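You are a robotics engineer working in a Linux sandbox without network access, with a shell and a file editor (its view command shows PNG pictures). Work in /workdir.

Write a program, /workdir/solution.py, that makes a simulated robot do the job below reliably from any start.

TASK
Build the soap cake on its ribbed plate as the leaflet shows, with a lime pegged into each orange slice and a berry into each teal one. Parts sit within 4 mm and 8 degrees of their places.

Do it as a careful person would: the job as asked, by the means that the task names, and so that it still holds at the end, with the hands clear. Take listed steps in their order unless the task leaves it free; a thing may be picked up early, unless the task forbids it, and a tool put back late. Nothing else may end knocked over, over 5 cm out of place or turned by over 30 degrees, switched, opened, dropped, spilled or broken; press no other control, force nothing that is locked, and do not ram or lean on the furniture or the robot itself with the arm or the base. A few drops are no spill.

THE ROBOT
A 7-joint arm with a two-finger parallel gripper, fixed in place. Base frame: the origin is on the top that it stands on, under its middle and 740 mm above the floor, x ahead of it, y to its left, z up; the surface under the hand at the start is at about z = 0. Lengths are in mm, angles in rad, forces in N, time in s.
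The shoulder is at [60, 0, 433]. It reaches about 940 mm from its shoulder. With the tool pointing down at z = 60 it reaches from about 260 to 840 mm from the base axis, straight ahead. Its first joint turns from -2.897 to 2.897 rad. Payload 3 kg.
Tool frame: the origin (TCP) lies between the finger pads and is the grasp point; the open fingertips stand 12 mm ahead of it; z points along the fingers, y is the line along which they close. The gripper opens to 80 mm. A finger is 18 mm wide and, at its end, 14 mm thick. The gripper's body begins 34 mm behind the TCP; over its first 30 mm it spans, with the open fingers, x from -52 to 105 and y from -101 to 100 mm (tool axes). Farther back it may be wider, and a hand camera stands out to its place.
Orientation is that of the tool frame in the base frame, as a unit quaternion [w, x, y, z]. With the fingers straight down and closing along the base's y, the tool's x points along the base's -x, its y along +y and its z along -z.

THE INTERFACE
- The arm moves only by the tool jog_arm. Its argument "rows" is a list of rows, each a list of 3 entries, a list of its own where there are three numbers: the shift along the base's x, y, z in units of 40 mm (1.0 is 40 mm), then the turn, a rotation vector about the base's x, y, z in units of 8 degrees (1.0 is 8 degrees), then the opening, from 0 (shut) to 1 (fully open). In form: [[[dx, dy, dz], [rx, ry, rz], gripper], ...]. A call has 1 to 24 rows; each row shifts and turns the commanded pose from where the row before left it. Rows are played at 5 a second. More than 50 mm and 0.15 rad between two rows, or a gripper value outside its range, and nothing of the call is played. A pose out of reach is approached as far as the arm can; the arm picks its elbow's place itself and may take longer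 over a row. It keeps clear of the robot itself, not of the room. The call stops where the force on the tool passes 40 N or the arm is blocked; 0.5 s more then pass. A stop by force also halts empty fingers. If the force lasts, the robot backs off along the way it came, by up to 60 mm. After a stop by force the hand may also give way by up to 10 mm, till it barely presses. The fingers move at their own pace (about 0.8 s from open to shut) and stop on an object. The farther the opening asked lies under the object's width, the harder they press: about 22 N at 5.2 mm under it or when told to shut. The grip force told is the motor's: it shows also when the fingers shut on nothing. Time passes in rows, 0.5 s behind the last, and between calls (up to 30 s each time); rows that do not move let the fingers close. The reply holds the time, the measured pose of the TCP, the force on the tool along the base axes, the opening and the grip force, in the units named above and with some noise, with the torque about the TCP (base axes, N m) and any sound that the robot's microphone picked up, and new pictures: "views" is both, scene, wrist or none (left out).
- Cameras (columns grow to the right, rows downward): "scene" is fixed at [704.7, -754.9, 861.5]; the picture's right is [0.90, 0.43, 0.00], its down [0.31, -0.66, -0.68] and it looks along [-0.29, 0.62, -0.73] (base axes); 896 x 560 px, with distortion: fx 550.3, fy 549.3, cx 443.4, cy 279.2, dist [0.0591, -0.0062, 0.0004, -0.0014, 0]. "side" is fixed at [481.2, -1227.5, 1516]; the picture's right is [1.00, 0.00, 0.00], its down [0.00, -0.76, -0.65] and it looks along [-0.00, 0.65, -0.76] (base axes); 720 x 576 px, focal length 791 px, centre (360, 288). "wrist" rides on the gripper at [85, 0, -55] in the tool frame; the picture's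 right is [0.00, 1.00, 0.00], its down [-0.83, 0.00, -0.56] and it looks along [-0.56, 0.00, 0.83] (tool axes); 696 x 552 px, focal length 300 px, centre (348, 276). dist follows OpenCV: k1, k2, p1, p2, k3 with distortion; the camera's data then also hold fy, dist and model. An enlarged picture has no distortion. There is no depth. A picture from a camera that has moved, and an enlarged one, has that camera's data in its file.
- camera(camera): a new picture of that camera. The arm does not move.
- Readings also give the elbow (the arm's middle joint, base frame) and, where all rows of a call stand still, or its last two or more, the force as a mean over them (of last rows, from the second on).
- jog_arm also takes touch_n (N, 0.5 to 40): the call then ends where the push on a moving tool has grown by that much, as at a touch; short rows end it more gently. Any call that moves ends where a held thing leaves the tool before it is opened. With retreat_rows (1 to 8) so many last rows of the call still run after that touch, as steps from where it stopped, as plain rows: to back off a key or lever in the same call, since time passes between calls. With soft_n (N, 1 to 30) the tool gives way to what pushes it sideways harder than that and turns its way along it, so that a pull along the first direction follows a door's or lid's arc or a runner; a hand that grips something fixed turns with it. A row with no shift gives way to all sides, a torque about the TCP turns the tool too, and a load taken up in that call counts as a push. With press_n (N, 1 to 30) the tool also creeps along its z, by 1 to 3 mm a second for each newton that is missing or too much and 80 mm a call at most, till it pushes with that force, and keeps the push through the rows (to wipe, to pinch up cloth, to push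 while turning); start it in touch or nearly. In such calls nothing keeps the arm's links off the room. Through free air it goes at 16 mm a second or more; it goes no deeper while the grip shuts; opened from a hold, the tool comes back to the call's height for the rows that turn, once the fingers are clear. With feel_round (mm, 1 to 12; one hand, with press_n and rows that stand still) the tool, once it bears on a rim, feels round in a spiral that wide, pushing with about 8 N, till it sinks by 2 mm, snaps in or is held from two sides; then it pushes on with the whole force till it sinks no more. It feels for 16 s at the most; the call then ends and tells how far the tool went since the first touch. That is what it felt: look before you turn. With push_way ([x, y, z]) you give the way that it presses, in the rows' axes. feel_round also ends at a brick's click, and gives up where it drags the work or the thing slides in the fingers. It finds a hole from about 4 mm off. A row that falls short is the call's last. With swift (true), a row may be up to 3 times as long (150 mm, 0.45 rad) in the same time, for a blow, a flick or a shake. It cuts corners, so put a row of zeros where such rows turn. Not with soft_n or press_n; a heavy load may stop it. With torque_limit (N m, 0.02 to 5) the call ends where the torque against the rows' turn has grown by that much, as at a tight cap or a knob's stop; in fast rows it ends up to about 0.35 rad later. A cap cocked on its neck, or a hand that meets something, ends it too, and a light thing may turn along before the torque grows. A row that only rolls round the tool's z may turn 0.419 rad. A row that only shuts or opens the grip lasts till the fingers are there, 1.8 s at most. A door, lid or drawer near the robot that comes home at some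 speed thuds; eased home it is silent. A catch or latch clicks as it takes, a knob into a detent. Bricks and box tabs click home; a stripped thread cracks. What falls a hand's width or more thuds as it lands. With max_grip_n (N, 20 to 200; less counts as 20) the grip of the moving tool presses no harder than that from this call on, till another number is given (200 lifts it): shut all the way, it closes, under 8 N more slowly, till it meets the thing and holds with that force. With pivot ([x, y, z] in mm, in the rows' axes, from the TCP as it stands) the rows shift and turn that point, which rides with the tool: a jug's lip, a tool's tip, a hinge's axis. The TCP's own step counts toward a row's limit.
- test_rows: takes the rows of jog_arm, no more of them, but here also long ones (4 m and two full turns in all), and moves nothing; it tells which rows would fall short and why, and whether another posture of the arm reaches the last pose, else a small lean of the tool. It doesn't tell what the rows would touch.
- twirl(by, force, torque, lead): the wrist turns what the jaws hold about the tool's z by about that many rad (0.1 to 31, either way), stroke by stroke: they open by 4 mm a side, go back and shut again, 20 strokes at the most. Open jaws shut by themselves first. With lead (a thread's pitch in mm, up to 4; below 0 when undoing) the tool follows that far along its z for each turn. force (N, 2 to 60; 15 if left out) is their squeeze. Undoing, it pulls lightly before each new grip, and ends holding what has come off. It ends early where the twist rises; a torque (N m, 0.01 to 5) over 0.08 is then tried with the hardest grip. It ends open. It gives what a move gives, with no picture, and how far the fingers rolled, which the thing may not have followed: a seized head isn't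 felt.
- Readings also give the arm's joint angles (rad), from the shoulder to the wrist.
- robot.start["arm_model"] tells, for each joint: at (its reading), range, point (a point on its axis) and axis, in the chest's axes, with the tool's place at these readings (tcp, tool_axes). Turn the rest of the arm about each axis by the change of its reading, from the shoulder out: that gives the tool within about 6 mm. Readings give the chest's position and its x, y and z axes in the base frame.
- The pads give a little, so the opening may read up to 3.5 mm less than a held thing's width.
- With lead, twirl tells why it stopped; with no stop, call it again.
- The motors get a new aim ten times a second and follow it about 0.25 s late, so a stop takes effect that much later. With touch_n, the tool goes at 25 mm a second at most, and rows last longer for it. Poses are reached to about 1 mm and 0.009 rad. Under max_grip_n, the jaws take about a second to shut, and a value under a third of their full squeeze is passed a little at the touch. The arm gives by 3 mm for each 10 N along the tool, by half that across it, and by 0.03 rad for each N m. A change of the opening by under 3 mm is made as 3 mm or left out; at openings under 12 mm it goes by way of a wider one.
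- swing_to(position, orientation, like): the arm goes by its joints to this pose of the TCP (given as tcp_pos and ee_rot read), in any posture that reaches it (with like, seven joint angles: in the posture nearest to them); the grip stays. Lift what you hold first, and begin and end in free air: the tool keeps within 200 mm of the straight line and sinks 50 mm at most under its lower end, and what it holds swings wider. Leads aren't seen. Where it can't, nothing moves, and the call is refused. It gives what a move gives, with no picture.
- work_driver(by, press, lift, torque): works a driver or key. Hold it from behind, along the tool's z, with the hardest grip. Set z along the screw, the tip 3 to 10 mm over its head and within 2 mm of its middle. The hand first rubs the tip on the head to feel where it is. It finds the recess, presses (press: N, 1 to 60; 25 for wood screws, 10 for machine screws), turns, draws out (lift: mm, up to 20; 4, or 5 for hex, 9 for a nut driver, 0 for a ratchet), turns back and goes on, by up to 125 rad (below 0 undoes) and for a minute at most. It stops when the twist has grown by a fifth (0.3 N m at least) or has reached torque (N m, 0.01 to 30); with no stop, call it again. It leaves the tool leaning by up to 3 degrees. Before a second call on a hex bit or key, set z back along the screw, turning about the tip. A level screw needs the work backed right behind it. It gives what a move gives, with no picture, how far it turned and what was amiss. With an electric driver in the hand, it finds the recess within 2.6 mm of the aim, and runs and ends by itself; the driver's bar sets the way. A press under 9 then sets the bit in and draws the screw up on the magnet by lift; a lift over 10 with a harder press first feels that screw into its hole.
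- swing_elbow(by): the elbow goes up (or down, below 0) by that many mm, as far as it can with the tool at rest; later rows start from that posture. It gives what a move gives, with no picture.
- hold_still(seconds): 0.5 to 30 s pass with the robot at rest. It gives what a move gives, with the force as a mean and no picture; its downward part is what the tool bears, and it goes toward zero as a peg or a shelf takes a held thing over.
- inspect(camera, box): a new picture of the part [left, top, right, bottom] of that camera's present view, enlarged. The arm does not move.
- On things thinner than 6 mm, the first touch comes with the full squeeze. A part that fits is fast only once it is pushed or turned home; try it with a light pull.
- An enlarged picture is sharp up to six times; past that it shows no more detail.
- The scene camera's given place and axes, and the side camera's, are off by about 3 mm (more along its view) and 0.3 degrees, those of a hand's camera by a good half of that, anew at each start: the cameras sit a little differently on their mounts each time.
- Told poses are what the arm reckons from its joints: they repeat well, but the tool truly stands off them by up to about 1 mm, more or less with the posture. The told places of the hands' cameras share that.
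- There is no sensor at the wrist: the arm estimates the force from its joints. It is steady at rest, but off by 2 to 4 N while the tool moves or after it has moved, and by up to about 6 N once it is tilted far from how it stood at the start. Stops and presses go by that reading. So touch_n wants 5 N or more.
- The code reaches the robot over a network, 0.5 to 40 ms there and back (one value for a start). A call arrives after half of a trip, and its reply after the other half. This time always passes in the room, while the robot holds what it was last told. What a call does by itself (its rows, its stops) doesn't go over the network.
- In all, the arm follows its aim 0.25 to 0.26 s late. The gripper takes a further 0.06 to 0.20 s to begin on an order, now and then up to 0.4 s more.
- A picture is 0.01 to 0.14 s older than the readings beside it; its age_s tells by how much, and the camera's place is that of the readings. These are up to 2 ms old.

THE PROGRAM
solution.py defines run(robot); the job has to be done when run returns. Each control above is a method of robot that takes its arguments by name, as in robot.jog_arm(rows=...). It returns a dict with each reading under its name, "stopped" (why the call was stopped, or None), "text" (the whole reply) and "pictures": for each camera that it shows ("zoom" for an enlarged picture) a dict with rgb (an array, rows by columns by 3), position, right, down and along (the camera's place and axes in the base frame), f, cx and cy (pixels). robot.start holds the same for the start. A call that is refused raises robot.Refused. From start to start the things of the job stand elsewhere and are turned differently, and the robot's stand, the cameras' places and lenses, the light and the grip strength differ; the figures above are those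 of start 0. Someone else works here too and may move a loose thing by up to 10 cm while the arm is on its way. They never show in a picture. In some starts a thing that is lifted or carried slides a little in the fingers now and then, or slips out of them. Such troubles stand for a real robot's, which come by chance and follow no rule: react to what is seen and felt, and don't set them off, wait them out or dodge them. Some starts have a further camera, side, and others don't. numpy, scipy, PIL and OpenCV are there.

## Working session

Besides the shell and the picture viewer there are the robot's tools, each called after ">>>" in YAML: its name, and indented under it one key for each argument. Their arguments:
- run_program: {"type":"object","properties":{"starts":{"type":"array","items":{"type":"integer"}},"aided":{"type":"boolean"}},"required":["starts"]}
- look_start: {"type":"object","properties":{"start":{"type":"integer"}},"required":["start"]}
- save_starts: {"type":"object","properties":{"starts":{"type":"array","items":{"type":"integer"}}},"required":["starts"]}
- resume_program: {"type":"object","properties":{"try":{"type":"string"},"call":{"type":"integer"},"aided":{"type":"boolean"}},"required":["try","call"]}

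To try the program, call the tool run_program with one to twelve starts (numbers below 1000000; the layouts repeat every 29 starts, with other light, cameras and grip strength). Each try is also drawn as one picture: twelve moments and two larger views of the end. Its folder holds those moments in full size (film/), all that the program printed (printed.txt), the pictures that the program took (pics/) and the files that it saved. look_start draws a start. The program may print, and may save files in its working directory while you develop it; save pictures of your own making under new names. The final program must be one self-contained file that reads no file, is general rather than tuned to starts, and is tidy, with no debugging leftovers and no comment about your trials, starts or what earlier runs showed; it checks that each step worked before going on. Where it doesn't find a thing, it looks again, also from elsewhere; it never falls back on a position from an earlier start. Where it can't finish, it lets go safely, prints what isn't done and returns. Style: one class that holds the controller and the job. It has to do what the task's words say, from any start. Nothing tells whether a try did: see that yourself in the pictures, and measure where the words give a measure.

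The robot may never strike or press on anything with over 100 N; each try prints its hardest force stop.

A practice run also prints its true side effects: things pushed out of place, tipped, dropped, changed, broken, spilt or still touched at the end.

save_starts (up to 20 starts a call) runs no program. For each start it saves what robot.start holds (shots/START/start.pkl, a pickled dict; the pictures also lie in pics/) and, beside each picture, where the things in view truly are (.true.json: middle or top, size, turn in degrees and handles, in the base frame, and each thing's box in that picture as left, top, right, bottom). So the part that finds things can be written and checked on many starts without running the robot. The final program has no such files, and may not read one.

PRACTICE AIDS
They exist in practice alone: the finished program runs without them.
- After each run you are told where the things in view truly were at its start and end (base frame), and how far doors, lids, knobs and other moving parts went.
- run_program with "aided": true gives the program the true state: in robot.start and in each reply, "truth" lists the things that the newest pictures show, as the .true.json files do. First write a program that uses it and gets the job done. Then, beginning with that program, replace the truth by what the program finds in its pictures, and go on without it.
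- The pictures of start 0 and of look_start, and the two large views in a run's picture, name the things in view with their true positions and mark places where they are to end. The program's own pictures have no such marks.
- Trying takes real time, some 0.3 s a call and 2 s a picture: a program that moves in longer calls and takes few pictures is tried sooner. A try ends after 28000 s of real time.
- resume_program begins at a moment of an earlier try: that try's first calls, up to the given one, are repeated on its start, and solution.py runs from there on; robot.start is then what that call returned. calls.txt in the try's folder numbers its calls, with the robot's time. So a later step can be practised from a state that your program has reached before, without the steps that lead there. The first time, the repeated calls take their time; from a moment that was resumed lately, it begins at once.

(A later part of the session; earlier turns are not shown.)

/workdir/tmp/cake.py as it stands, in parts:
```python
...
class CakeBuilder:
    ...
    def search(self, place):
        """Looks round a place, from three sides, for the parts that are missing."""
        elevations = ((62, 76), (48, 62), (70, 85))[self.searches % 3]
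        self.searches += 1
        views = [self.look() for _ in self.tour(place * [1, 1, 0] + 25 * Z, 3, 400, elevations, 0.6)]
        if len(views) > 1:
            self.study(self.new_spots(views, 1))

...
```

```bash
cd /workdir; cut -c1-170 runs/013_start0/log.txt | sed -n '19,400p'
```

```text
   157 survey 18 plate [ 478.7 -100. ] corr [-0.4  3.1 -0.3] gains [0.9 0.9 1. ]
   157 PICK orange [ 355.3 -244.1   20.3] t0 h-48 cost 0.1 w53/79 [ 355. -244.   28.] lean 0 cam 0 sl -0 -> [439. -60.  25.] 0s #19 call 150
   172   fit pick orange #20 d [ 0.9 -0.1 -0.2] r [ 0.1 -0.1 -0. ] sup 1.00
   179   descend  to 0.0 short 0.7 err [ 0.1 -0.1] 0.3deg F [ 2.3 -1.5  2.1] 
   180   closed 53.0 22.1
   183   fit check_load orange #21 d [0.  0.1 0.3] r [-0.3  0.  -0.5] sup 0.77
   188   fit check_load orange #22 d [-0.2 -0.  -0.1] r [ 0.1 -0.   0.1] sup 0.98
   194   descend [ 439. -140.   54.] lean 0 cam -0 sl -0 to -0.7 short 0.1 err [-0.5  0. ] 0.3deg F [ 0.6 -1.4  3.7] 
   197   hole confirm #23 [-1.   0.9 -0. ]
   197 PICK orange [275.  327.5  20. ] t0 h-155 cost 0.0 w53/79 [275. 327.  28.] lean 0 cam -0 sl -0 -> [439. -60.  25.] 0s #24 call 175
   203   fit pick orange #25 d [ 0.4 -0.2  0. ] r [ 0.1  0.1 -0. ] sup 1.01
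   210   descend  to 0.0 short -0.7 err [-0.1 -0.3] 0.4deg F [2.  0.8 1.8] 
   212   closed 53.0 22.2
   214   fit check_load orange #26 d [-0.   0.2 -0.2] r [ 0.  -0.5  0.4] sup 0.91
   219   fit check_load orange #27 d [-0.2 -0.3  0. ] r [0.2 0.2 0. ] sup 0.96
   223   stopped jog_arm stopped in row 6: the force on the tool changed by as much as was asked; the commanded pose now lies on the row's line, as far along as the tool 
   225   descend [518. -60.  52.] lean 0 cam 0 sl 0 to -0.7 short 0.1 err [-0.1 -0.4] 0.3deg F [ 2.1 -0.9 -1.1] STOP
   229   hole confirm #28 [-0.7 -0.  -0. ]
   229 PICK orange [402.   43.8  29.1] t0 h-155 cost 0.1 w53/79 [402.  44.  37.] lean 0 cam -0 sl -0 -> [439. -60.  25.] 0s #29 call 200
   232   fit pick orange #30 d [-0.1 -0.   0. ] r [-0.1 -0.   0.1] sup 1.00
   239   descend  to 0.0 short -0.1 err [-0.4 -0.2] 0.3deg F [ 1.7 -2.8  1.1] 
   240   closed 53.0 21.6
   243   fit check_load orange #31 d [ 0.1 -0.6  0.6] r [-0.  -0.1 -0.4] sup 0.89
   249   fit check_load orange #32 d [-0.4 -0.1 -0.2] r [-0.1 -0.5 -0.3] sup 0.64
   255   descend [ 518. -139.   53.] lean 1 cam 1 sl -0 to -0.7 short -0.0 err [-0.2 -0.3] 0.3deg F [1.4 0.7 2.1] 
   259   hole confirm #33 [-0.8 -0.7 -0. ]
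   259 PICK orange [276.2 140.6  29.2] t0 h-67 cost 0.3 w53/79 [277. 141.  37.] lean 7 cam 7 sl -0 -> [439. -60.  25.] 0s #34 call 225
   264   fit pick orange #35 d [ 0.2 -0.3 -0.1] r [ 0.1 -0.   0. ] sup 1.00
   271   descend  to 0.0 short 0.9 err [ 0.6 -0.4] 0.3deg F [ 1.  -1.3  0.9] 
   272   closed 53.0 22.0
   275   fit check_load orange #36 d [ 0.2 -0.2  0.1] r [ 0.1 -0.1 -0. ] sup 0.99
   281   fit check_load orange #37 d [-0.5 -0.  -0.3] r [ 0.1 -0.4 -0.1] sup 0.82
   286   stopped jog_arm stopped in row 5: the force on the tool changed by as much as was asked; the commanded pose now lies on the row's line, as far along as the tool 
   287   descend [439. -61.  54.] lean 8 cam 8 sl 0 to -0.7 short -0.2 err [0.1 0. ] 0.3deg F [2.6 0.1 2.2] STOP
   291   hole confirm #38 [ 0.1 -0.1  0. ]
   291 PICK teal [192.9 230.3  25.9] t14 h152 cost 2.0 w53/79 [190. 234.  46.] lean 17 cam 11 sl -14 -> [ 423. -100.   25.] 0s #39 call 251
   298   fit pick teal #40 d [ 0.5 -0.5  0.2] r [ 0.1 -0.  -0.1] sup 1.00
   304   descend  to 0.0 short 0.1 err [0.5 0.5] 0.4deg F [-0.1 -1.1  2. ] 
   306   closed 52.4 21.6
   308   fit check_load teal #41 d [-0.1  0.3  0.4] r [-0.2 -0.2 -0.1] sup 0.82
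   315   fit check_load teal #42 d [-0.3 -0.  -0.4] r [ 0.1 -0.2 -0.1] sup 0.82
   324   descend [ 535. -101.   66.] lean 8 cam 8 sl 0 to 0.7 short 0.5 err [0.5 0.4] 0.1deg F [ 1.8 -0.6  0.5] 
   328   hole confirm #43 [ 0.   0.4 -0. ]
   328 PICK teal [452.2 144.2  29. ] t0 h12 cost 0.8 w53/79 [452. 144.  44.] lean 0 cam 0 sl 0 -> [ 423. -100.   25.] 1s #44 call 278
   335   fit pick teal #45 d [ 0.5 -0.3  0.1] r [-0.   0.1  0. ] sup 1.01
   342   descend  to 0.0 short -0.0 err [-0.   0.2] 0.2deg F [ 3.8 -0.3  2.9] 
   343   closed 52.8 21.6
   346   fit check_load teal #46 d [-0.4  0.2 -0. ] r [-0.1 -0.4 -0.2] sup 0.85
   353   fit check_load teal #47 d [-0.3 -0.2 -0.1] r [ 0.1 -0.2  0.1] sup 0.86
   360   stopped jog_arm stopped in row 5: the force on the tool changed by as much as was asked; the commanded pose now lies on the row's line, as far along as the tool 
   362   descend [ 423. -100.   60.] lean 1 cam 0 sl -0 to -0.7 short -0.2 err [-0.  -0.5] 0.3deg F [ 1.4 -0.6  5.7] STOP
   366   hole confirm #48 [ 0.  -0.2  0. ]
   366 PICK teal [ 225.3 -165.9   20.3] t0 h-84 cost 1.3 w53/79 [ 225. -166.   37.] lean 0 cam 0 sl -0 -> [ 479. -156.   25.] 1s #49 call 305
   373   fit pick teal #50 d [ 0.2 -0.2 -0.1] r [ 0.  -0.1 -0. ] sup 1.00
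   380   descend  to 0.0 short -0.1 err [ 0.2 -0.1] 0.1deg F [ 2.1 -1.4  2.2] 
   381   closed 52.8 21.3
   384   fit check_load teal #51 d [-0.4 -0.2  0.4] r [-0.1 -0.1 -0.3] sup 0.84
   392   fit check_load teal #52 d [ 1.9 -0.1  1.8] r [ 0.1 -2.8  0.3] sup 0.71
   392 ### Setback: a teal part slid in the fingers.
   395   fit check_load teal #53 d [-0.5 -0.1  0.1] r [-0.  -0.9 -0. ] sup 0.79
   404   descend [475. -44.  64.] lean 3 cam 3 sl -0 to 1.5 short 0.5 err [ 0.3 -0.8] 0.5deg F [ 2.3 -1.5  2.1] 
   408   hole confirm #54 [0.  0.1 0. ]
   408 PICK teal [254.3  35.9  29.1] t0 h-135 cost 1.3 w53/79 [254.  36.  46.] lean 0 cam 0 sl -0 -> [ 479. -156.   25.] 1s #55 call 336
   415   fit pick teal #56 d [ 0.1  0.1 -0.1] r [ 0.  -0.   0.1] sup 1.01
   421   descend  to 0.0 short 0.0 err [-0.2  0.6] 0.3deg F [ 0.2 -0.1  1.1] 
   423   closed 52.8 22.0
   425   fit check_load teal #57 d [-0.5 -0.6 -0.4] r [-0.3  0.1  0.2] sup 0.86
   433   fit check_load teal #58 d [2.5 0.3 2.5] r [ 0.3 -2.9  0.1] sup 0.80
   433 ### Setback: a teal part slid in the fingers.
   439   fit check_load teal #59 d [-0.3  0.1  0.1] r [-0.2 -0.5  0. ] sup 0.86
   445   descend [276. 192.  48.] lean 3 cam 3 sl -0 to -0.7 short 0.1 err [-0.4 -0.6] 0.2deg F [ 2.6 -0.4  6.1] 
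   467   rec teal [273.2 189.7  29.2] t0 h-45 sup 0.89 n3 #60
   467 PICK teal [273.2 189.7  29.2] t0 h-45 cost 1.1 w53/79 [273. 190.  46.] lean 0 cam 0 sl -0 -> [ 479. -156.   25.] 1s #61 call 379
   473   fit pick teal #62 d [ 0.3 -0.   0. ] r [0.1 0.  0. ] sup 1.01
   480   descend  to 0.0 short -0.5 err [ 0.1 -0.5] 0.5deg F [ 1.2 -2.   2.1] 
   481   closed 52.8 21.7
   484   fit check_load teal #63 d [-0.3 -0.   0.4] r [-0.4 -0.1 -0.1] sup 0.84
   490   fit check_load teal #64 d [-0.4  0.2  0.1] r [-0.1 -0.4 -0.1] sup 0.80
   500   descend [ 478. -156.   62.] lean 1 cam 1 sl -0 to -0.7 short -0.1 err [-0.3 -1.3] 0.4deg F [2.  1.3 0.6] 
   504   hole confirm #65 [-0.5 -0.8 -0. ]
   504 PICK core [402.3 277.7  37.4] t0 h0 cost 0.0 w54/80 [402. 278.  64.] lean 0 cam 0 sl 0 -> [ 479. -100.   25.] 0s #66 call 405
   510   fit pick core #67 d [ 0.4 -0.2  0.2] r [0.1 0.1 1.9] sup 1.00
   517   descend  to 0.0 short -0.0 err [ 0.3 -0.5] 0.3deg F [ 1.1 -0.1  1.3] 
   519   closed 54.0 22.0
   522   fit check_load core #68 d [ 0.1  0.  -0.2] r [ 0.1 -0.4  0. ] sup 0.94
   526   fit check_load core #69 d [ 0.8 -0.1  1.3] r [0.2 2.7 0.2] sup 0.52
   534   stopped jog_arm stopped in row 4: the force on the tool changed by as much as was asked; the commanded pose now lies on the row's line, as far along as the tool 
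   536   descend [ 479. -100.   81.] lean 2 cam -2 sl 0 to -0.7 short 5.2 err [ 0.6 -0.4] 0.1deg F [ 1.9 -1.3 -1.3] STOP
   536   stopped jog_arm stopped in row 5: the force on the tool changed by as much as was asked; the commanded pose now lies on the row's line, as far along as the tool 
   538   descend [480. -99.  81.] lean 2 cam -2 sl 0 to -0.7 short 5.1 err [-0.1 -0.5] 0.1deg F [-0.6 -2.2  0.2] STOP
   539   stopped jog_arm stopped in row 6: the force on the tool changed by as much as was asked; the commanded pose now lies on the row's line, as far along as the tool 
   540   descend [ 479. -101.   81.] lean 2 cam -2 sl 0 to -0.7 short 5.1 err [0.3 1. ] 0.1deg F [-0.3 -2.6  0.7] STOP
   541   stopped jog_arm stopped in row 5: the force on the tool changed by as much as was asked; the commanded pose now lies on the row's line, as far along as the tool 
   543   descend [ 478. -100.   81.] lean 2 cam -2 sl 0 to -0.7 short 5.1 err [ 1.7 -0.4] 0.1deg F [ 2.  -2.8  0.2] STOP
   543   stopped jog_arm stopped in row 6: the force on the tool changed by as much as was asked; the commanded pose now lies on the row's line, as far along as the tool 
   545   descend [ 479. -100.   81.] lean 2 cam -2 sl 0 to -0.7 short 4.9 err [ 0.2 -0.4] 0.1deg F [ 2.2 -2.2  1.1] STOP
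   548   hole confirm #70 [ 0.  -0.4  0. ]
   548 INSPECT
   565   hole inspect #71 [-0.8 -0.3 -0.7]
   565   hole inspect #72 [-0.4 -0.5 -0.6]
   565   hole inspect #73 [ 0.4 -0.8 -0.8]
   565   hole inspect #74 [ 0.2 -0.  -0.9]
   565   hole inspect #75 [ 0.4  0.9 -1. ]
   565   hole inspect #76 [-0.  -0.5 -1. ]
   565   hole inspect #77 [ 0.2 -0.4 -0.9]
   565   hole inspect #78 [-0.7 -0.  -0.8]
   565   hole inspect #79 [ 0.5  0.1 -0.6]
   565 PICK lime [ 661.4 -392.7   25. ] t0 h97 cost 0.0 w13/39 [ 661. -393.   41.] lean 0 cam 0 sl 0 -> [437. -59.  52.] 0s #80 call 451
   572   fit pick lime #81 d [-0.1 -0.2  0.1] r [-0.  -0.1 -0. ] sup 1.06
   578   descend  to 0.0 short 0.6 err [ 0.2 -0.2] 0.3deg F [ 2.4  0.3 -0.5] 
   580   closed 10.6 22.1
   582   fit check_load lime #82 d [ 0.   0.3 -0. ] r [ 0.  -1.1  0. ] sup 0.61
   587   fit check_load lime #83 d [-0.2 -0.  -0. ] r [ 0.1 -0.8  0. ] sup 0.59
   587   hole deliver #84 [ 0.4 -0.1  0.1]
   593   descend [ 520. -142.   84.] lean 2 cam 2 sl -0 to -0.7 short 1.3 err [ 0.9 -0.5] 0.3deg F [ 2.3 -0.4  5.4] 
   596   fit confirm lime #85 d [ 1.  -0.6  0.4] r [-0.7 -0.4 -0.2] sup 1.04
   596 PICK lime [699.5 -83.1  25.1] t0 h70 cost 2.2 w13/21 [697. -82.  43.] lean 30 cam 30 sl 0 -> [437. -59.  52.] 0s #86 call 477
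   604   fit pick lime #87 d [0.5 0.1 0. ] r [-0.  0. -0.] sup 1.06
   611   descend  to 0.0 short 0.4 err [0.3 0.2] 0.4deg F [ 2.8 -2.6  1.5] 
   612   closed 11.0 22.6
   614   fit check_load lime #88 d [ 0.4  0.2 -0.1] r [-0.3 -0.6 -0.1] sup 0.53
   623   fit check_load lime #89 d [-0.4  0.1 -0. ] r [-0.2  0.8  0. ] sup 0.52
   623   hole deliver #90 None
   628   descend [439. -61.  86.] lean 30 cam 30 sl -1 to -0.7 short 0.4 err [-0.3 -0.1] 0.2deg F [ 2.2 -1.   5.2] 
   633   fit confirm lime #91 d [-0.4 -0.4 -0.3] r [-0.3 -0.1 -0.1] sup 1.04
   633 PICK lime [ 539.1 -379.6   15.9] t0 h126 cost 0.1 w13/39 [ 539. -380.   32.] lean 0 cam 0 sl 0 -> [ 437. -141.   52.] 0s #92 call 505
   638   fit pick lime #93 d [-0.   0.2 -0. ] r [ 0.1 -0.   0.2] sup 1.05
   644   descend  to 0.0 short 0.2 err [-0.3  0.2] 0.2deg F [ 3.1 -0.8  1.9] 
   646   closed 10.8 22.2
   648   fit check_load lime #94 d [ 0.1 -0.4 -0.2] r [ 0.8 -1.8 -0.3] sup 0.58
   652   fit check_load lime #95 d [-0.4  0.1 -0. ] r [ 0.4 -0.1 -0. ] sup 0.58
   652   hole deliver #96 [ 0.1 -0.1 -0. ]
   658   descend [520. -59.  84.] lean 2 cam 2 sl 1 to -0.7 short 0.8 err [ 0.6 -0.4] 0.3deg F [ 2.6 -1.   2.9] 
   662   fit confirm lime #97 d [0.8 0.6 0.5] r [ 0.7 -0.6 -0.7] sup 1.04
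   662 PICK lime [ 637.9 -114.9   25.2] t0 h150 cost 0.1 w13/39 [ 638. -115.   41.] lean 0 cam 0 sl 0 -> [ 437. -141.   52.] 0s #98 call 530
   665   fit pick lime #99 d [ 0.1 -0.2  0. ] r [ 0.1 -0.  -0.1] sup 1.06
   672   descend  to 0.0 short -0.6 err [-0.2  0.3] 0.4deg F [ 1.9 -0.6  1.2] 
   673   closed 11.0 21.6
   675   fit check_load lime #100 d [-0.1 -0.5 -0.2] r [ 0.4 -1.8 -0.2] sup 0.60
   679   fit check_load lime #101 d [-0.1 -0.2  0.1] r [ 0.3 -0.2  0. ] sup 0.59
   679   hole deliver #102 [ 0.4 -0.2  0. ]
   685   descend [ 438. -141.   84.] lean 2 cam 2 sl 1 to -0.7 short 0.6 err [ 0.9 -0.5] 0.4deg F [ 3.  -1.9  4.6] 
   689   fit confirm lime #103 d [1.1 0.1 0.3] r [ 0.8 -0.5 -0.5] sup 1.04
   689 PICK berry [ 826.  -177.    25.4] t0 h-2 cost 1.2 w20/46 [ 825. -176.   37.] lean 15 cam 15 sl -0 -> [ 420. -101.   52.] 1s #104 call 555
   696   fit pick berry #105 d [0.3 0.1 0. ] r [-0.  -0.   0.1] sup 0.96
   703   descend  to 0.0 short 0.9 err [0. 0.] 0.2deg F [ 1.4 -1.5  2.8] 
   705   closed 18.0 22.0
   707   fit check_load berry #106 d [0.6 0.2 0.2] r [-0.   0.5 -0. ] sup 0.55
   715   fit check_load berry #107 d [ 0.2 -0.  -0. ] r [ 0.  -0.2 -0. ] sup 0.56
   715   hole deliver #108 [0.2 0.  0. ]
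   720   descend [ 540. -101.   81.] lean 14 cam 14 sl 0 to -0.7 short 0.3 err [ 1.  -0.1] 0.3deg F [ 1.1 -1.5  3.1] 
   724   fit confirm berry #109 d [ 0.4 -0.2  0.3] r [0.2 0.2 0.1] sup 0.91
   724 PICK berry [649.   -8.8  25.5] t0 h-2 cost 0.3 w20/46 [649.  -9.  37.] lean 0 cam -0 sl 0 -> [ 420. -101.   52.] 1s #110 call 582
   728   fit pick berry #111 d [ 0.1 -0.2 -0. ] r [-0.  -0.  -2.2] sup 0.95
   735   descend  to 0.0 short 0.3 err [-0.2  0.2] 0.2deg F [ 0.5 -1.9  0.4] 
   736   closed 18.0 22.1
   739   fit check_load berry #112 d [0.1 0.1 0.3] r [ 0.  -0.3 -0. ] sup 0.62
   743   fit check_load berry #113 d [-0.1 -0.2  0.3] r [-0.  -0.2  0. ] sup 0.57
   743   hole deliver #114 [-0.1 -0.2 -0. ]
   749   descend [ 420. -101.   81.] lean 1 cam 1 sl 0 to -0.7 short 0.5 err [-0.1 -0.1] 0.3deg F [ 1.8 -2.2  4.7] 
   752   fit confirm berry #115 d [ 0.2 -0.1  0.2] r [-0.1  0.1 -0.6] sup 0.87
   752 PICK berry [ 485.8 -264.3   25.7] t0 h-4 cost 0.4 w20/46 [ 486. -264.   35.] lean 8 cam 8 sl 0 -> [ 478. -159.   52.] 2s #116 call 607
   758   fit pick berry #117 d [ 0.3  0.2 -0. ] r [ 0.  -0.   1.3] sup 0.92
   764   descend  to 0.0 short 0.0 err [-0.1  0.7] 0.4deg F [ 1.4 -0.9  1.4] 
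   766   closed 18.0 21.7
   768   fit check_load berry #118 d [0.  0.1 0.2] r [ 0.2 -0.1  0. ] sup 0.58
   773   fit check_load berry #119 d [-0.  -0.1 -0. ] r [0.3 0.3 0. ] sup 0.50
   773   hole deliver #120 [0.3 0.1 0. ]
   779   descend [479. -42.  78.] lean 7 cam 7 sl 0 to 0.7 short 1.0 err [-1.1  0.6] 0.1deg F [ 0.4 -0.7  0. ] 
   782   fit confirm berry #121 d [-1.  -0.1 -0.1] r [-0.1 -0.5 -0.7] sup 0.97
   782 PICK berry [527.9  38.7  25.4] t0 h-5 cost 0.3 w20/46 [528.  39.  37.] lean 0 cam -0 sl 0 -> [ 478. -159.   52.] 2s #122 call 632
   788   fit pick berry #123 d [ 0.5 -0.5 -0. ] r [-0.  -0.   0.1] sup 0.97
   795   descend  to 0.0 short -0.1 err [0.1 0.3] 0.1deg F [ 1.6 -0.4  3.2] 
   796   closed 18.0 22.1
   799   fit check_load berry #124 d [-0.1  0.1 -0.1] r [ 0.1  0.2 -0. ] sup 0.60
   803   fit check_load berry #125 d [-0.1 -0.3 -0.1] r [-0.1 -0.2  0. ] sup 0.64
   803   hole deliver #126 [ 0.2 -0.1  0. ]
   806   stopped jog_arm stopped in row 11: the force on the tool changed by as much as was asked; the commanded pose now lies on the row's line, as far along as the tool
   809   descend [ 479. -159.   81.] lean 0 cam 0 sl -0 to -0.7 short 0.5 err [0.3 0.1] 0.6deg F [ 2.6 -0.2  2.6] STOP
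   812   fit confirm berry #127 d [ 0.5 -0.6  0.5] r [-0.1  0.2  1.4] sup 0.85
   812 PICK cream [ 820.4 -277.4   30.2] t0 h-8 cost 1.7 w32/58 [ 818. -276.   33.] lean 22 cam 22 sl -0 -> [ 479. -100.   70.] 1s #128 call 657
   822   fit pick cream #129 d [ 0.5 -0.1  0. ] r [-0.   0.  -1.3] sup 0.92
   828   descend  to 0.0 short 0.8 err [ 0.4 -0. ] 0.1deg F [ 0.4 -2.7  1.7] 
   829   closed 30.8 21.9
   831   fit check_load cream #130 d [-0.1  0.3 -0.1] r [-0.  0. -0.] sup 0.67
   839   fit check_load cream #131 d [-0.1 -0.3  0.1] r [-0.  0. -0.] sup 0.66
   839   hole deliver #132 [ 0.2 -0.3  0. ]
   845   descend [ 482. -101.   95.] lean 22 cam 22 sl 0 to 2.2 short 3.0 err [-0.3  0.6] 0.2deg F [2.6 0.1 1. ] 
   848   fit confirm cream #133 d [0.3 0.3 0.1] r [ 0.3  0.3 -1. ] sup 0.92
   848 INSPECT
   865   fit inspect lime #134 d [0.1 0.2 0.4] r [ 0.3 -0.2  0.1] sup 0.84
   865   fit inspect berry #135 d [ 0.1 -0.  -0.1] r [-0.7 -0.2 -1.7] sup 0.86
   865   fit inspect lime #136 d [-0.   0.1 -0.9] r [-1.3  1.4 -0.1] sup 0.73
   865   fit inspect berry #137 d [-0.2  0.1 -0.3] r [ 0.1 -0.5  4.4] sup 0.85
   865   fit inspect lime #138 d [ 0.1 -0.3 -0.2] r [ 1.2  0.6 -0.1] sup 0.85
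   865   fit inspect berry #139 d [-0.1  0.1 -0.4] r [ 0.6  0.5 -0.3] sup 0.87
   865   fit inspect lime #140 d [-0.   0.2 -0.5] r [-2.1  1.9  0. ] sup 0.84
   865   fit inspect berry #141 d [0.  0.2 0.2] r [-0.6  0.2 -0.4] sup 0.88
   865   fit inspect cream #142 d [-0.6 -0.1  0.7] r [ 1.1 -0.3  2.1] sup 0.91
   865 ### The cake is complete.
```

```bash
cd /workdir; cat > tmp/lg.py <<'E'
"""compact view of run logs: only anomalies. usage: lg.py RUN [starts...] [-a t0 t1]"""
import sys,glob,re
import numpy as np
def nums(s): return [float(x) for x in re.findall(r'-?\d+\.?\d*',s)]
def show(f):
    L=open(f).read().split('\n'); out=[]; lastpick=None; seen=False; prev=None; rep=0
    for l in L:
        b=l[7:]; flag=False
        if b.startswith('survey'): seen=True; flag=int(b.split()[1])!=18
        elif b.startswith('PICK'):
            lastpick=re.sub(r' +',' ',l); c=float(re.search(r'cost (\S+)',b)[1]); continue
        elif b.startswith('  fit'):
            m=re.search(r'fit (\S+) (\S+) #\d+ d \[(.*?)\] r \[(.*?)\] sup (\S+)',b); d=np.array(nums(m[3])); r=np.array(nums(m[4])); s=float(m[5])
            if m[2] in('core','berry','cream'): r=r[:2]
            flag=np.linalg.norm(d)>2 or np.linalg.norm(r)>4 or s<(0.45 if m[1]=='check_load' else 0.65)
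        elif b.startswith('  hole'):
            flag='None' in b or np.linalg.norm(nums(b.split('[')[1]))>2
        elif b.startswith('  descend'):
            m=re.search(r'to (\S+) short (\S+)',b); flag=float(m[2])-float(m[1])>2.2
        elif b.startswith('  rec'): flag=seen or float(re.search(r'sup (\S+)',b)[1])<0.6
        elif b.startswith('  closed'): flag=False
        elif b.startswith('  stopped'): flag='changed by as much' not in b
        elif b.startswith('INSPECT'): flag=False
        else: flag=bool(l.strip())
        if flag:
            key=re.sub(r'[-\d. ]+','',l)
            if key==prev:
                rep+=1
                if rep>1: lastpick=None; continue
            else:
                if rep>1: out.append(f'       (x{rep-1} more)')
                rep=0
            prev=key
            if lastpick: out.append(lastpick[:150]); lastpick=None
            out.append('  '+re.sub(r' +',' ',l)[:170])
    print('==',f.split('/')[-2]); print('\n'.join(out[:MAX]))
    if len(out)>MAX: print('...',len(out)-MAX,'more; last:',out[-1])
a=sys.argv[1:]; MAX=45
if '-m' in a: i=a.index('-m'); MAX=int(a[i+1]); del a[i:i+2]
if '-a' in a:
    i=a.index('-a'); t0,t1=float(a[i+1]),float(a[i+2])
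    for l in open(f'/workdir/runs/{a[0]}_start{a[1]}/log.txt'):
        try: t=float(l[:6])
        except: t=t0
        if t0<=t<=t1 and 'changed by as much' not in l: print(re.sub(r' +',' ',l.rstrip())[:170])
else:
    for f in ([f'/workdir/runs/{a[0]}_start{s}/log.txt' for s in a[1:]] or sorted(glob.glob(f'/workdir/runs/{a[0]}_start*/log.txt'))): show(f)
E
python3 tmp/lg.py 013 7 12 -m 70; sed -n '143,150p' runs/013_start9/calls.txt | cut -c1-400
```

```text
== 013_start7
 191 PICK orange [ 352.4 -140.9 29.1] t0 h-34 cost 0.1 w53/79 [ 352. -141. 37.] lean 0 cam 0 sl -0 -> [ 212. -311. 25.] 0s #29 call 184
   206 stopped jog_arm stopped in row 2: the held thing left the tool; the commanded pose is now the measured one [-0.9, -0.2, -2.1]
   208 fit check_load orange #32 d [0. 0. 0.] r [-0. 0. -0.] sup 0.00
   208 ### Setback: stopped in row 2: the held thing left the tool; the commanded pose is now the measured one.
   214 SEARCH [ 213. -311. 118.] {'orange': 1}
   248 rec orange [ 344.5 -128.9 29.1] t0 h-36 sup 0.78 n3 #33
   248 ### Setback: a orange part slipped out of the fingers.
 350 PICK teal [ 439.5 -346.8 29.2] t0 h34 cost 2.9 w53/61 [ 439. -346. 47.] lean 15 cam 15 sl -0 -> [ 229. -271. 25.] 0s #49 call 304
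   377 fit check_load teal #52 d [ 1.1 -0.2 1.7] r [-0.3 -1.2 0. ] sup 0.69
 391 PICK teal [297.6 -55.4 28.8] t0 h180 cost 1.0 w53/79 [297. -55. 37.] lean 0 cam 0 sl -0 -> [ 229. -271. 25.] 1s #54 call 333
   421 descend [ 308. -271. 53.] lean 1 cam 1 sl 1 to -0.7 short 2.9 err [ 0.2 -0.3] 0.2deg F [-0.8 0.3 -3.1] STOP
 427 PICK teal [221.3 84.8 28.5] t0 h154 cost 1.2 w54/80 [214. 93. 36.] lean 0 cam -0 sl 0 -> [ 393. -156. 9.] 7s #59 call 362
   481 rec teal [ 393.7 -156.6 29. ] t0 h-45 sup 0.92 n3 #63
 598 PICK lime [ 239.5 -616.4 28.7] t0 h-3 cost 0.1 w13/39 [ 240. -616. 45.] lean 0 cam 0 sl 0 -> [ 268. -252. 52.] 0s #89 call 485
   624 descend [ 268. -252. 84.] lean 1 cam -1 sl -0 to -0.7 short 1.7 err [-0.2 -0.7] 0.2deg F [ 0.1 0.5 -0.7] STOP
 781 PICK berry [ 371.1 -371.5 18.1] t90 h55 cost 3.0 w33/43 [ 376. -371. 26.] lean 15 cam 15 sl 0 -> [411. 39. 19.] 8s #125 call 638
   832 rec berry [393. -26.1 18.6] t90 h155 sup 0.95 n3 #129
 832 PICK berry [393. -26.1 18.6] t90 h155 cost 4.1 w20/46 [393. -37. 26.] lean 30 cam -30 sl 0 -> [ 227. -270. 52.] 1s #130 call 676
   853 fit check_load berry #132 d [ 0.5 -0.2 0.2] r [ 0. -0.1 -0. ] sup 0.43
   862 hole deliver #134 None
 871 PICK cream [ 366.7 -682.6 30.9] t0 h-7 cost 0.5 w32/58 [ 366. -683. 34.] lean 8 cam 8 sl 0 -> [ 269. -311. 70.] 2s #136 call 704
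   926 ### The cake is complete.
== 013_start12
   102 rec lime [188. -23. 40.] t14 h0 sup 0.00 n3 #13
   102 survey 17 plate [465. 86.] corr [-2.2 2.1 1.8] gains [0.9 1. 1. ]
   102 SEARCH [505. 45. 0.] {'lime': 1}
   147 rec lime [437.6 -49.3 17.1] t94 h-155 sup 1.06 n3 #19
 331 PICK teal [346.4 246.8 19.7] t0 h132 cost 0.6 w53/79 [346. 247. 28.] lean 0 cam 0 sl -0 -> [465. 30. 25.] 1s #50 call 302
   349 stopped swing_to the held thing left the tool; the commanded pose is now the measured one [-1.0, 1.0, -0.7]
   352 fit check_load teal #53 d [ 0. -0. 0.] r [ 0. 0. -0.] sup 0.00
   352 ### Setback: the held thing left the tool; the commanded pose is now the measured one.
   359 SEARCH [466. 30. 117.] {'teal': 1}
   386 rec teal [363.7 206.5 20.1] t0 h116 sup 0.96 n3 #54
   386 ### Setback: a teal part slipped out of the fingers.
 422 PICK teal [804.7 360.4 25.4] t15 h59 cost 4.1 w54/80 [806. 372. 39.] lean 30 cam 30 sl 2 -> [570. 286. 9.] 5s #60 call 368
   477 rec teal [569.4 285.1 28.9] t0 h-90 sup 0.92 n3 #64
 603 PICK lime [223.7 4.5 24.8] t0 h106 cost 0.7 w13/39 [224. 4. 41.] lean 0 cam -0 sl -0 -> [423. 128. 53.] 0s #90 call 495
   632 descend [425. 45. 85.] lean 3 cam 3 sl 0 to -0.7 short 11.5 err [0.4 0. ] 0.1deg F [-1.3 0.8 0.3] STOP
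 640 PICK lime [178.5 -38.1 25.3] t0 h163 cost 5.0 w46/56 [181. -39. 35.] lean 45 cam 45 sl 0 -> [423. 128. 53.] 1s #96 call 525
   644 test_rows would fall short: row 1, 2, 3 (row 1: the arm would meet the robot's body; short by 9.0 mm and 0.0 rad; no clear posture reaches the last pose from here; i
   644 ### Setback: the arm cannot go straight down here.
 644 PICK lime [179.2 -37.9 25.3] t0 h162 cost 7.0 w46/56 [182. -39. 35.] lean 45 cam 45 sl 0 -> [423. 128. 53.] 1s #98 call 530
   647 test_rows would fall short: row 1, 2, 3 (row 1: the arm would meet the robot's body; short by 7.0 mm and 0.0 rad; no clear posture reaches the last pose from here; i
   647 ### Setback: the arm cannot go straight down here.
 647 PICK lime [179.3 -37.9 25.3] t0 h162 cost 9.0 w46/56 [182. -39. 35.] lean 45 cam 45 sl 0 -> [423. 128. 53.] 1s #100 call 535
   650 test_rows would fall short: row 1, 2, 3 (row 1: the arm would meet the robot's body; short by 8.0 mm and 0.0 rad; another posture of the arm reaches the last pose)
   650 ### Setback: the arm cannot go straight down here.
 650 PICK lime [179.3 -37.9 25.3] t0 h162 cost 11.0 w46/56 [182. -39. 35.] lean 45 cam 45 sl 0 -> [423. 128. 53.] 1s #102 call 540
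   653 test_rows would fall short: row 1, 2, 3 (row 1: the arm would meet the robot's body; short by 8.0 mm and 0.0 rad; another posture of the arm reaches the last pose)
   653 ### Setback: the arm cannot go straight down here.
 653 PICK lime [179.3 -37.9 25.3] t0 h162 cost 13.0 w46/56 [182. -39. 35.] lean 45 cam 45 sl 0 -> [423. 128. 53.] 1s #104 call 545
   656 test_rows would fall short: row 1, 2, 3 (row 1: the arm would meet the robot's body; short by 7.0 mm and 0.0 rad; no clear posture reaches the last pose from here; i
   656 ### Setback: the arm cannot go straight down here.
 656 PICK lime [179.2 -37.8 25.3] t0 h162 cost 15.0 w46/56 [182. -39. 35.] lean 45 cam 45 sl 0 -> [423. 128. 53.] 1s #106 call 550
   659 test_rows would fall short: row 1, 2, 3 (row 1: the arm would meet the robot's body; short by 7.0 mm and 0.0 rad; no clear posture reaches the last pose from here; i
   659 ### Setback: the arm cannot go straight down here.
 659 PICK lime [179.2 -37.8 25.3] t0 h162 cost 17.0 w46/56 [182. -39. 35.] lean 45 cam 45 sl 0 -> [423. 128. 53.] 1s #108 call 555
   662 test_rows would fall short: row 1, 2, 3 (row 1: the arm would meet the robot's body; short by 7.0 mm and 0.0 rad; no clear posture reaches the last pose from here; i
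   662 ### Setback: the arm cannot go straight down here.
 662 PICK lime [179.2 -37.8 25.2] t0 h162 cost 19.0 w46/56 [182. -39. 35.] lean 45 cam 45 sl 0 -> [423. 128. 53.] 1s #110 call 560
   665 test_rows would fall short: row 1, 2, 3 (row 1: the arm would meet the robot's body; short by 7.0 mm and 0.0 rad; no clear posture reaches the last pose from here; i
   665 ### Setback: the arm cannot go straight down here.
 665 PICK lime [179.2 -37.8 25.2] t0 h162 cost 21.0 w46/56 [182. -39. 35.] lean 45 cam 45 sl 0 -> [423. 128. 53.] 1s #112 call 565
   668 test_rows would fall short: row 1, 2, 3 (row 1: the arm would meet the robot's body; short by 7.0 mm and 0.0 rad; another posture of the arm reaches the last pose)
   668 ### Setback: the arm cannot go straight down here.
 668 PICK lime [179.2 -37.8 25.2] t0 h162 cost 23.0 w46/56 [182. -39. 35.] lean 45 cam 45 sl 0 -> [423. 128. 53.] 1s #114 call 570
   672 test_rows would fall short: row 1, 2, 3 (row 1: the arm would meet the robot's body; short by 6.0 mm and 0.0 rad; another posture of the arm reaches the last pose)
   672 ### Setback: the arm cannot go straight down here.
 672 PICK lime [179.2 -37.8 25.2] t0 h162 cost 25.0 w46/56 [182. -39. 35.] lean 45 cam 45 sl 0 -> [423. 128. 53.] 1s #116 call 575
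   674 test_rows would fall short: row 1, 2, 3 (row 1: the arm would meet the robot's body; short by 6.0 mm and 0.0 rad; another posture of the arm reaches the last pose)
   674 ### Setback: the arm cannot go straight down here.
 674 PICK lime [179.2 -37.8 25.2] t0 h162 cost 27.0 w46/56 [182. -39. 35.] lean 45 cam 45 sl 0 -> [423. 128. 53.] 1s #118 call 580
   678 test_rows would fall short: row 1, 2, 3 (row 1: the arm would meet the robot's body; short by 6.0 mm and 0.0 rad; another posture of the arm reaches the last pose)
   678 ### Setback: the arm cannot go straight down here.
 678 PICK lime [179.2 -37.8 25.2] t0 h162 cost 29.0 w46/56 [182. -39. 35.] lean 45 cam 45 sl 0 -> [423. 128. 53.] 1s #120 call 585
   681 test_rows would fall short: row 1, 2, 3 (row 1: the arm would meet the robot's body; short by 7.0 mm and 0.0 rad; no clear posture reaches the last pose from here; i
   681 ### Setback: the arm cannot go straight down here.
 681 PICK lime [179.2 -37.8 25.2] t0 h162 cost 31.0 w46/56 [182. -39. 35.] lean 45 cam 45 sl 0 -> [423. 128. 53.] 1s #122 call 590
   684 test_rows would fall short: row 1, 2, 3 (row 1: the arm would meet the robot's body; short by 6.0 mm and 0.0 rad; another posture of the arm reaches the last pose)
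   684 ### Setback: the arm cannot go straight down here.
 684 PICK lime [179.2 -37.8 25.2] t0 h162 cost 33.0 w46/56 [182. -39. 35.] lean 45 cam 45 sl 0 -> [423. 128. 53.] 1s #124 call 595
   687 test_rows would fall short: row 1, 2, 3 (row 1: the arm would meet the robot's body; short by 6.0 mm and 0.0 rad; another posture of the arm reaches the last pose)
   687 ### Setback: the arm cannot go straight down here.
 687 PICK lime [179.2 -37.8 25.2] t0 h162 cost 35.0 w46/56 [182. -39. 35.] lean 45 cam 45 sl 0 -> [423. 128. 53.] 1s #126 call 600
   690 test_rows would fall short: row 1, 2, 3 (row 1: the arm would meet the robot's body; short by 6.0 mm and 0.0 rad; another posture of the arm reaches the last pose)
   690 ### Setback: the arm cannot go straight down here.
 690 PICK lime [179.1 -37.8 25.2] t0 h162 cost 37.0 w46/56 [182. -39. 35.] lean 45 cam 45 sl 0 -> [423. 128. 53.] 1s #128 call 605
   693 test_rows would fall short: row 1, 2, 3 (row 1: the arm would meet the robot's body; short by 6.0 mm and 0.0 rad; another posture of the arm reaches the last pose)
   693 ### Setback: the arm cannot go straight down here.
 693 PICK lime [179.2 -37.8 25.2] t0 h162 cost 39.0 w46/56 [182. -39. 35.] lean 45 cam 45 sl 0 -> [423. 128. 53.] 1s #130 call 610
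   696 test_rows would fall short: row 1, 2, 3 (row 1: the arm would meet the robot's body; short by 6.0 mm and 0.0 rad; another posture of the arm reaches the last pose)
   696 ### Setback: the arm cannot go straight down here.
 696 PICK lime [179.2 -37.8 25.2] t0 h162 cost 41.0 w46/56 [182. -39. 35.] lean 45 cam 45 sl 0 -> [423. 128. 53.] 1s #132 call 615
... 18 more; last:    714 ### Not done: ['lime', 'lime', 'berry', 'berry', 'berry', 'berry', 'cream']
143 133.7 s swing_to
144 134.7 s hold_still
145 134.8 s inspect
146 145.8 s jog_arm
147 147.1 s jog_arm
148 148.3 s jog_arm
149 149.5 s jog_arm
150 150.8 s jog_arm
```

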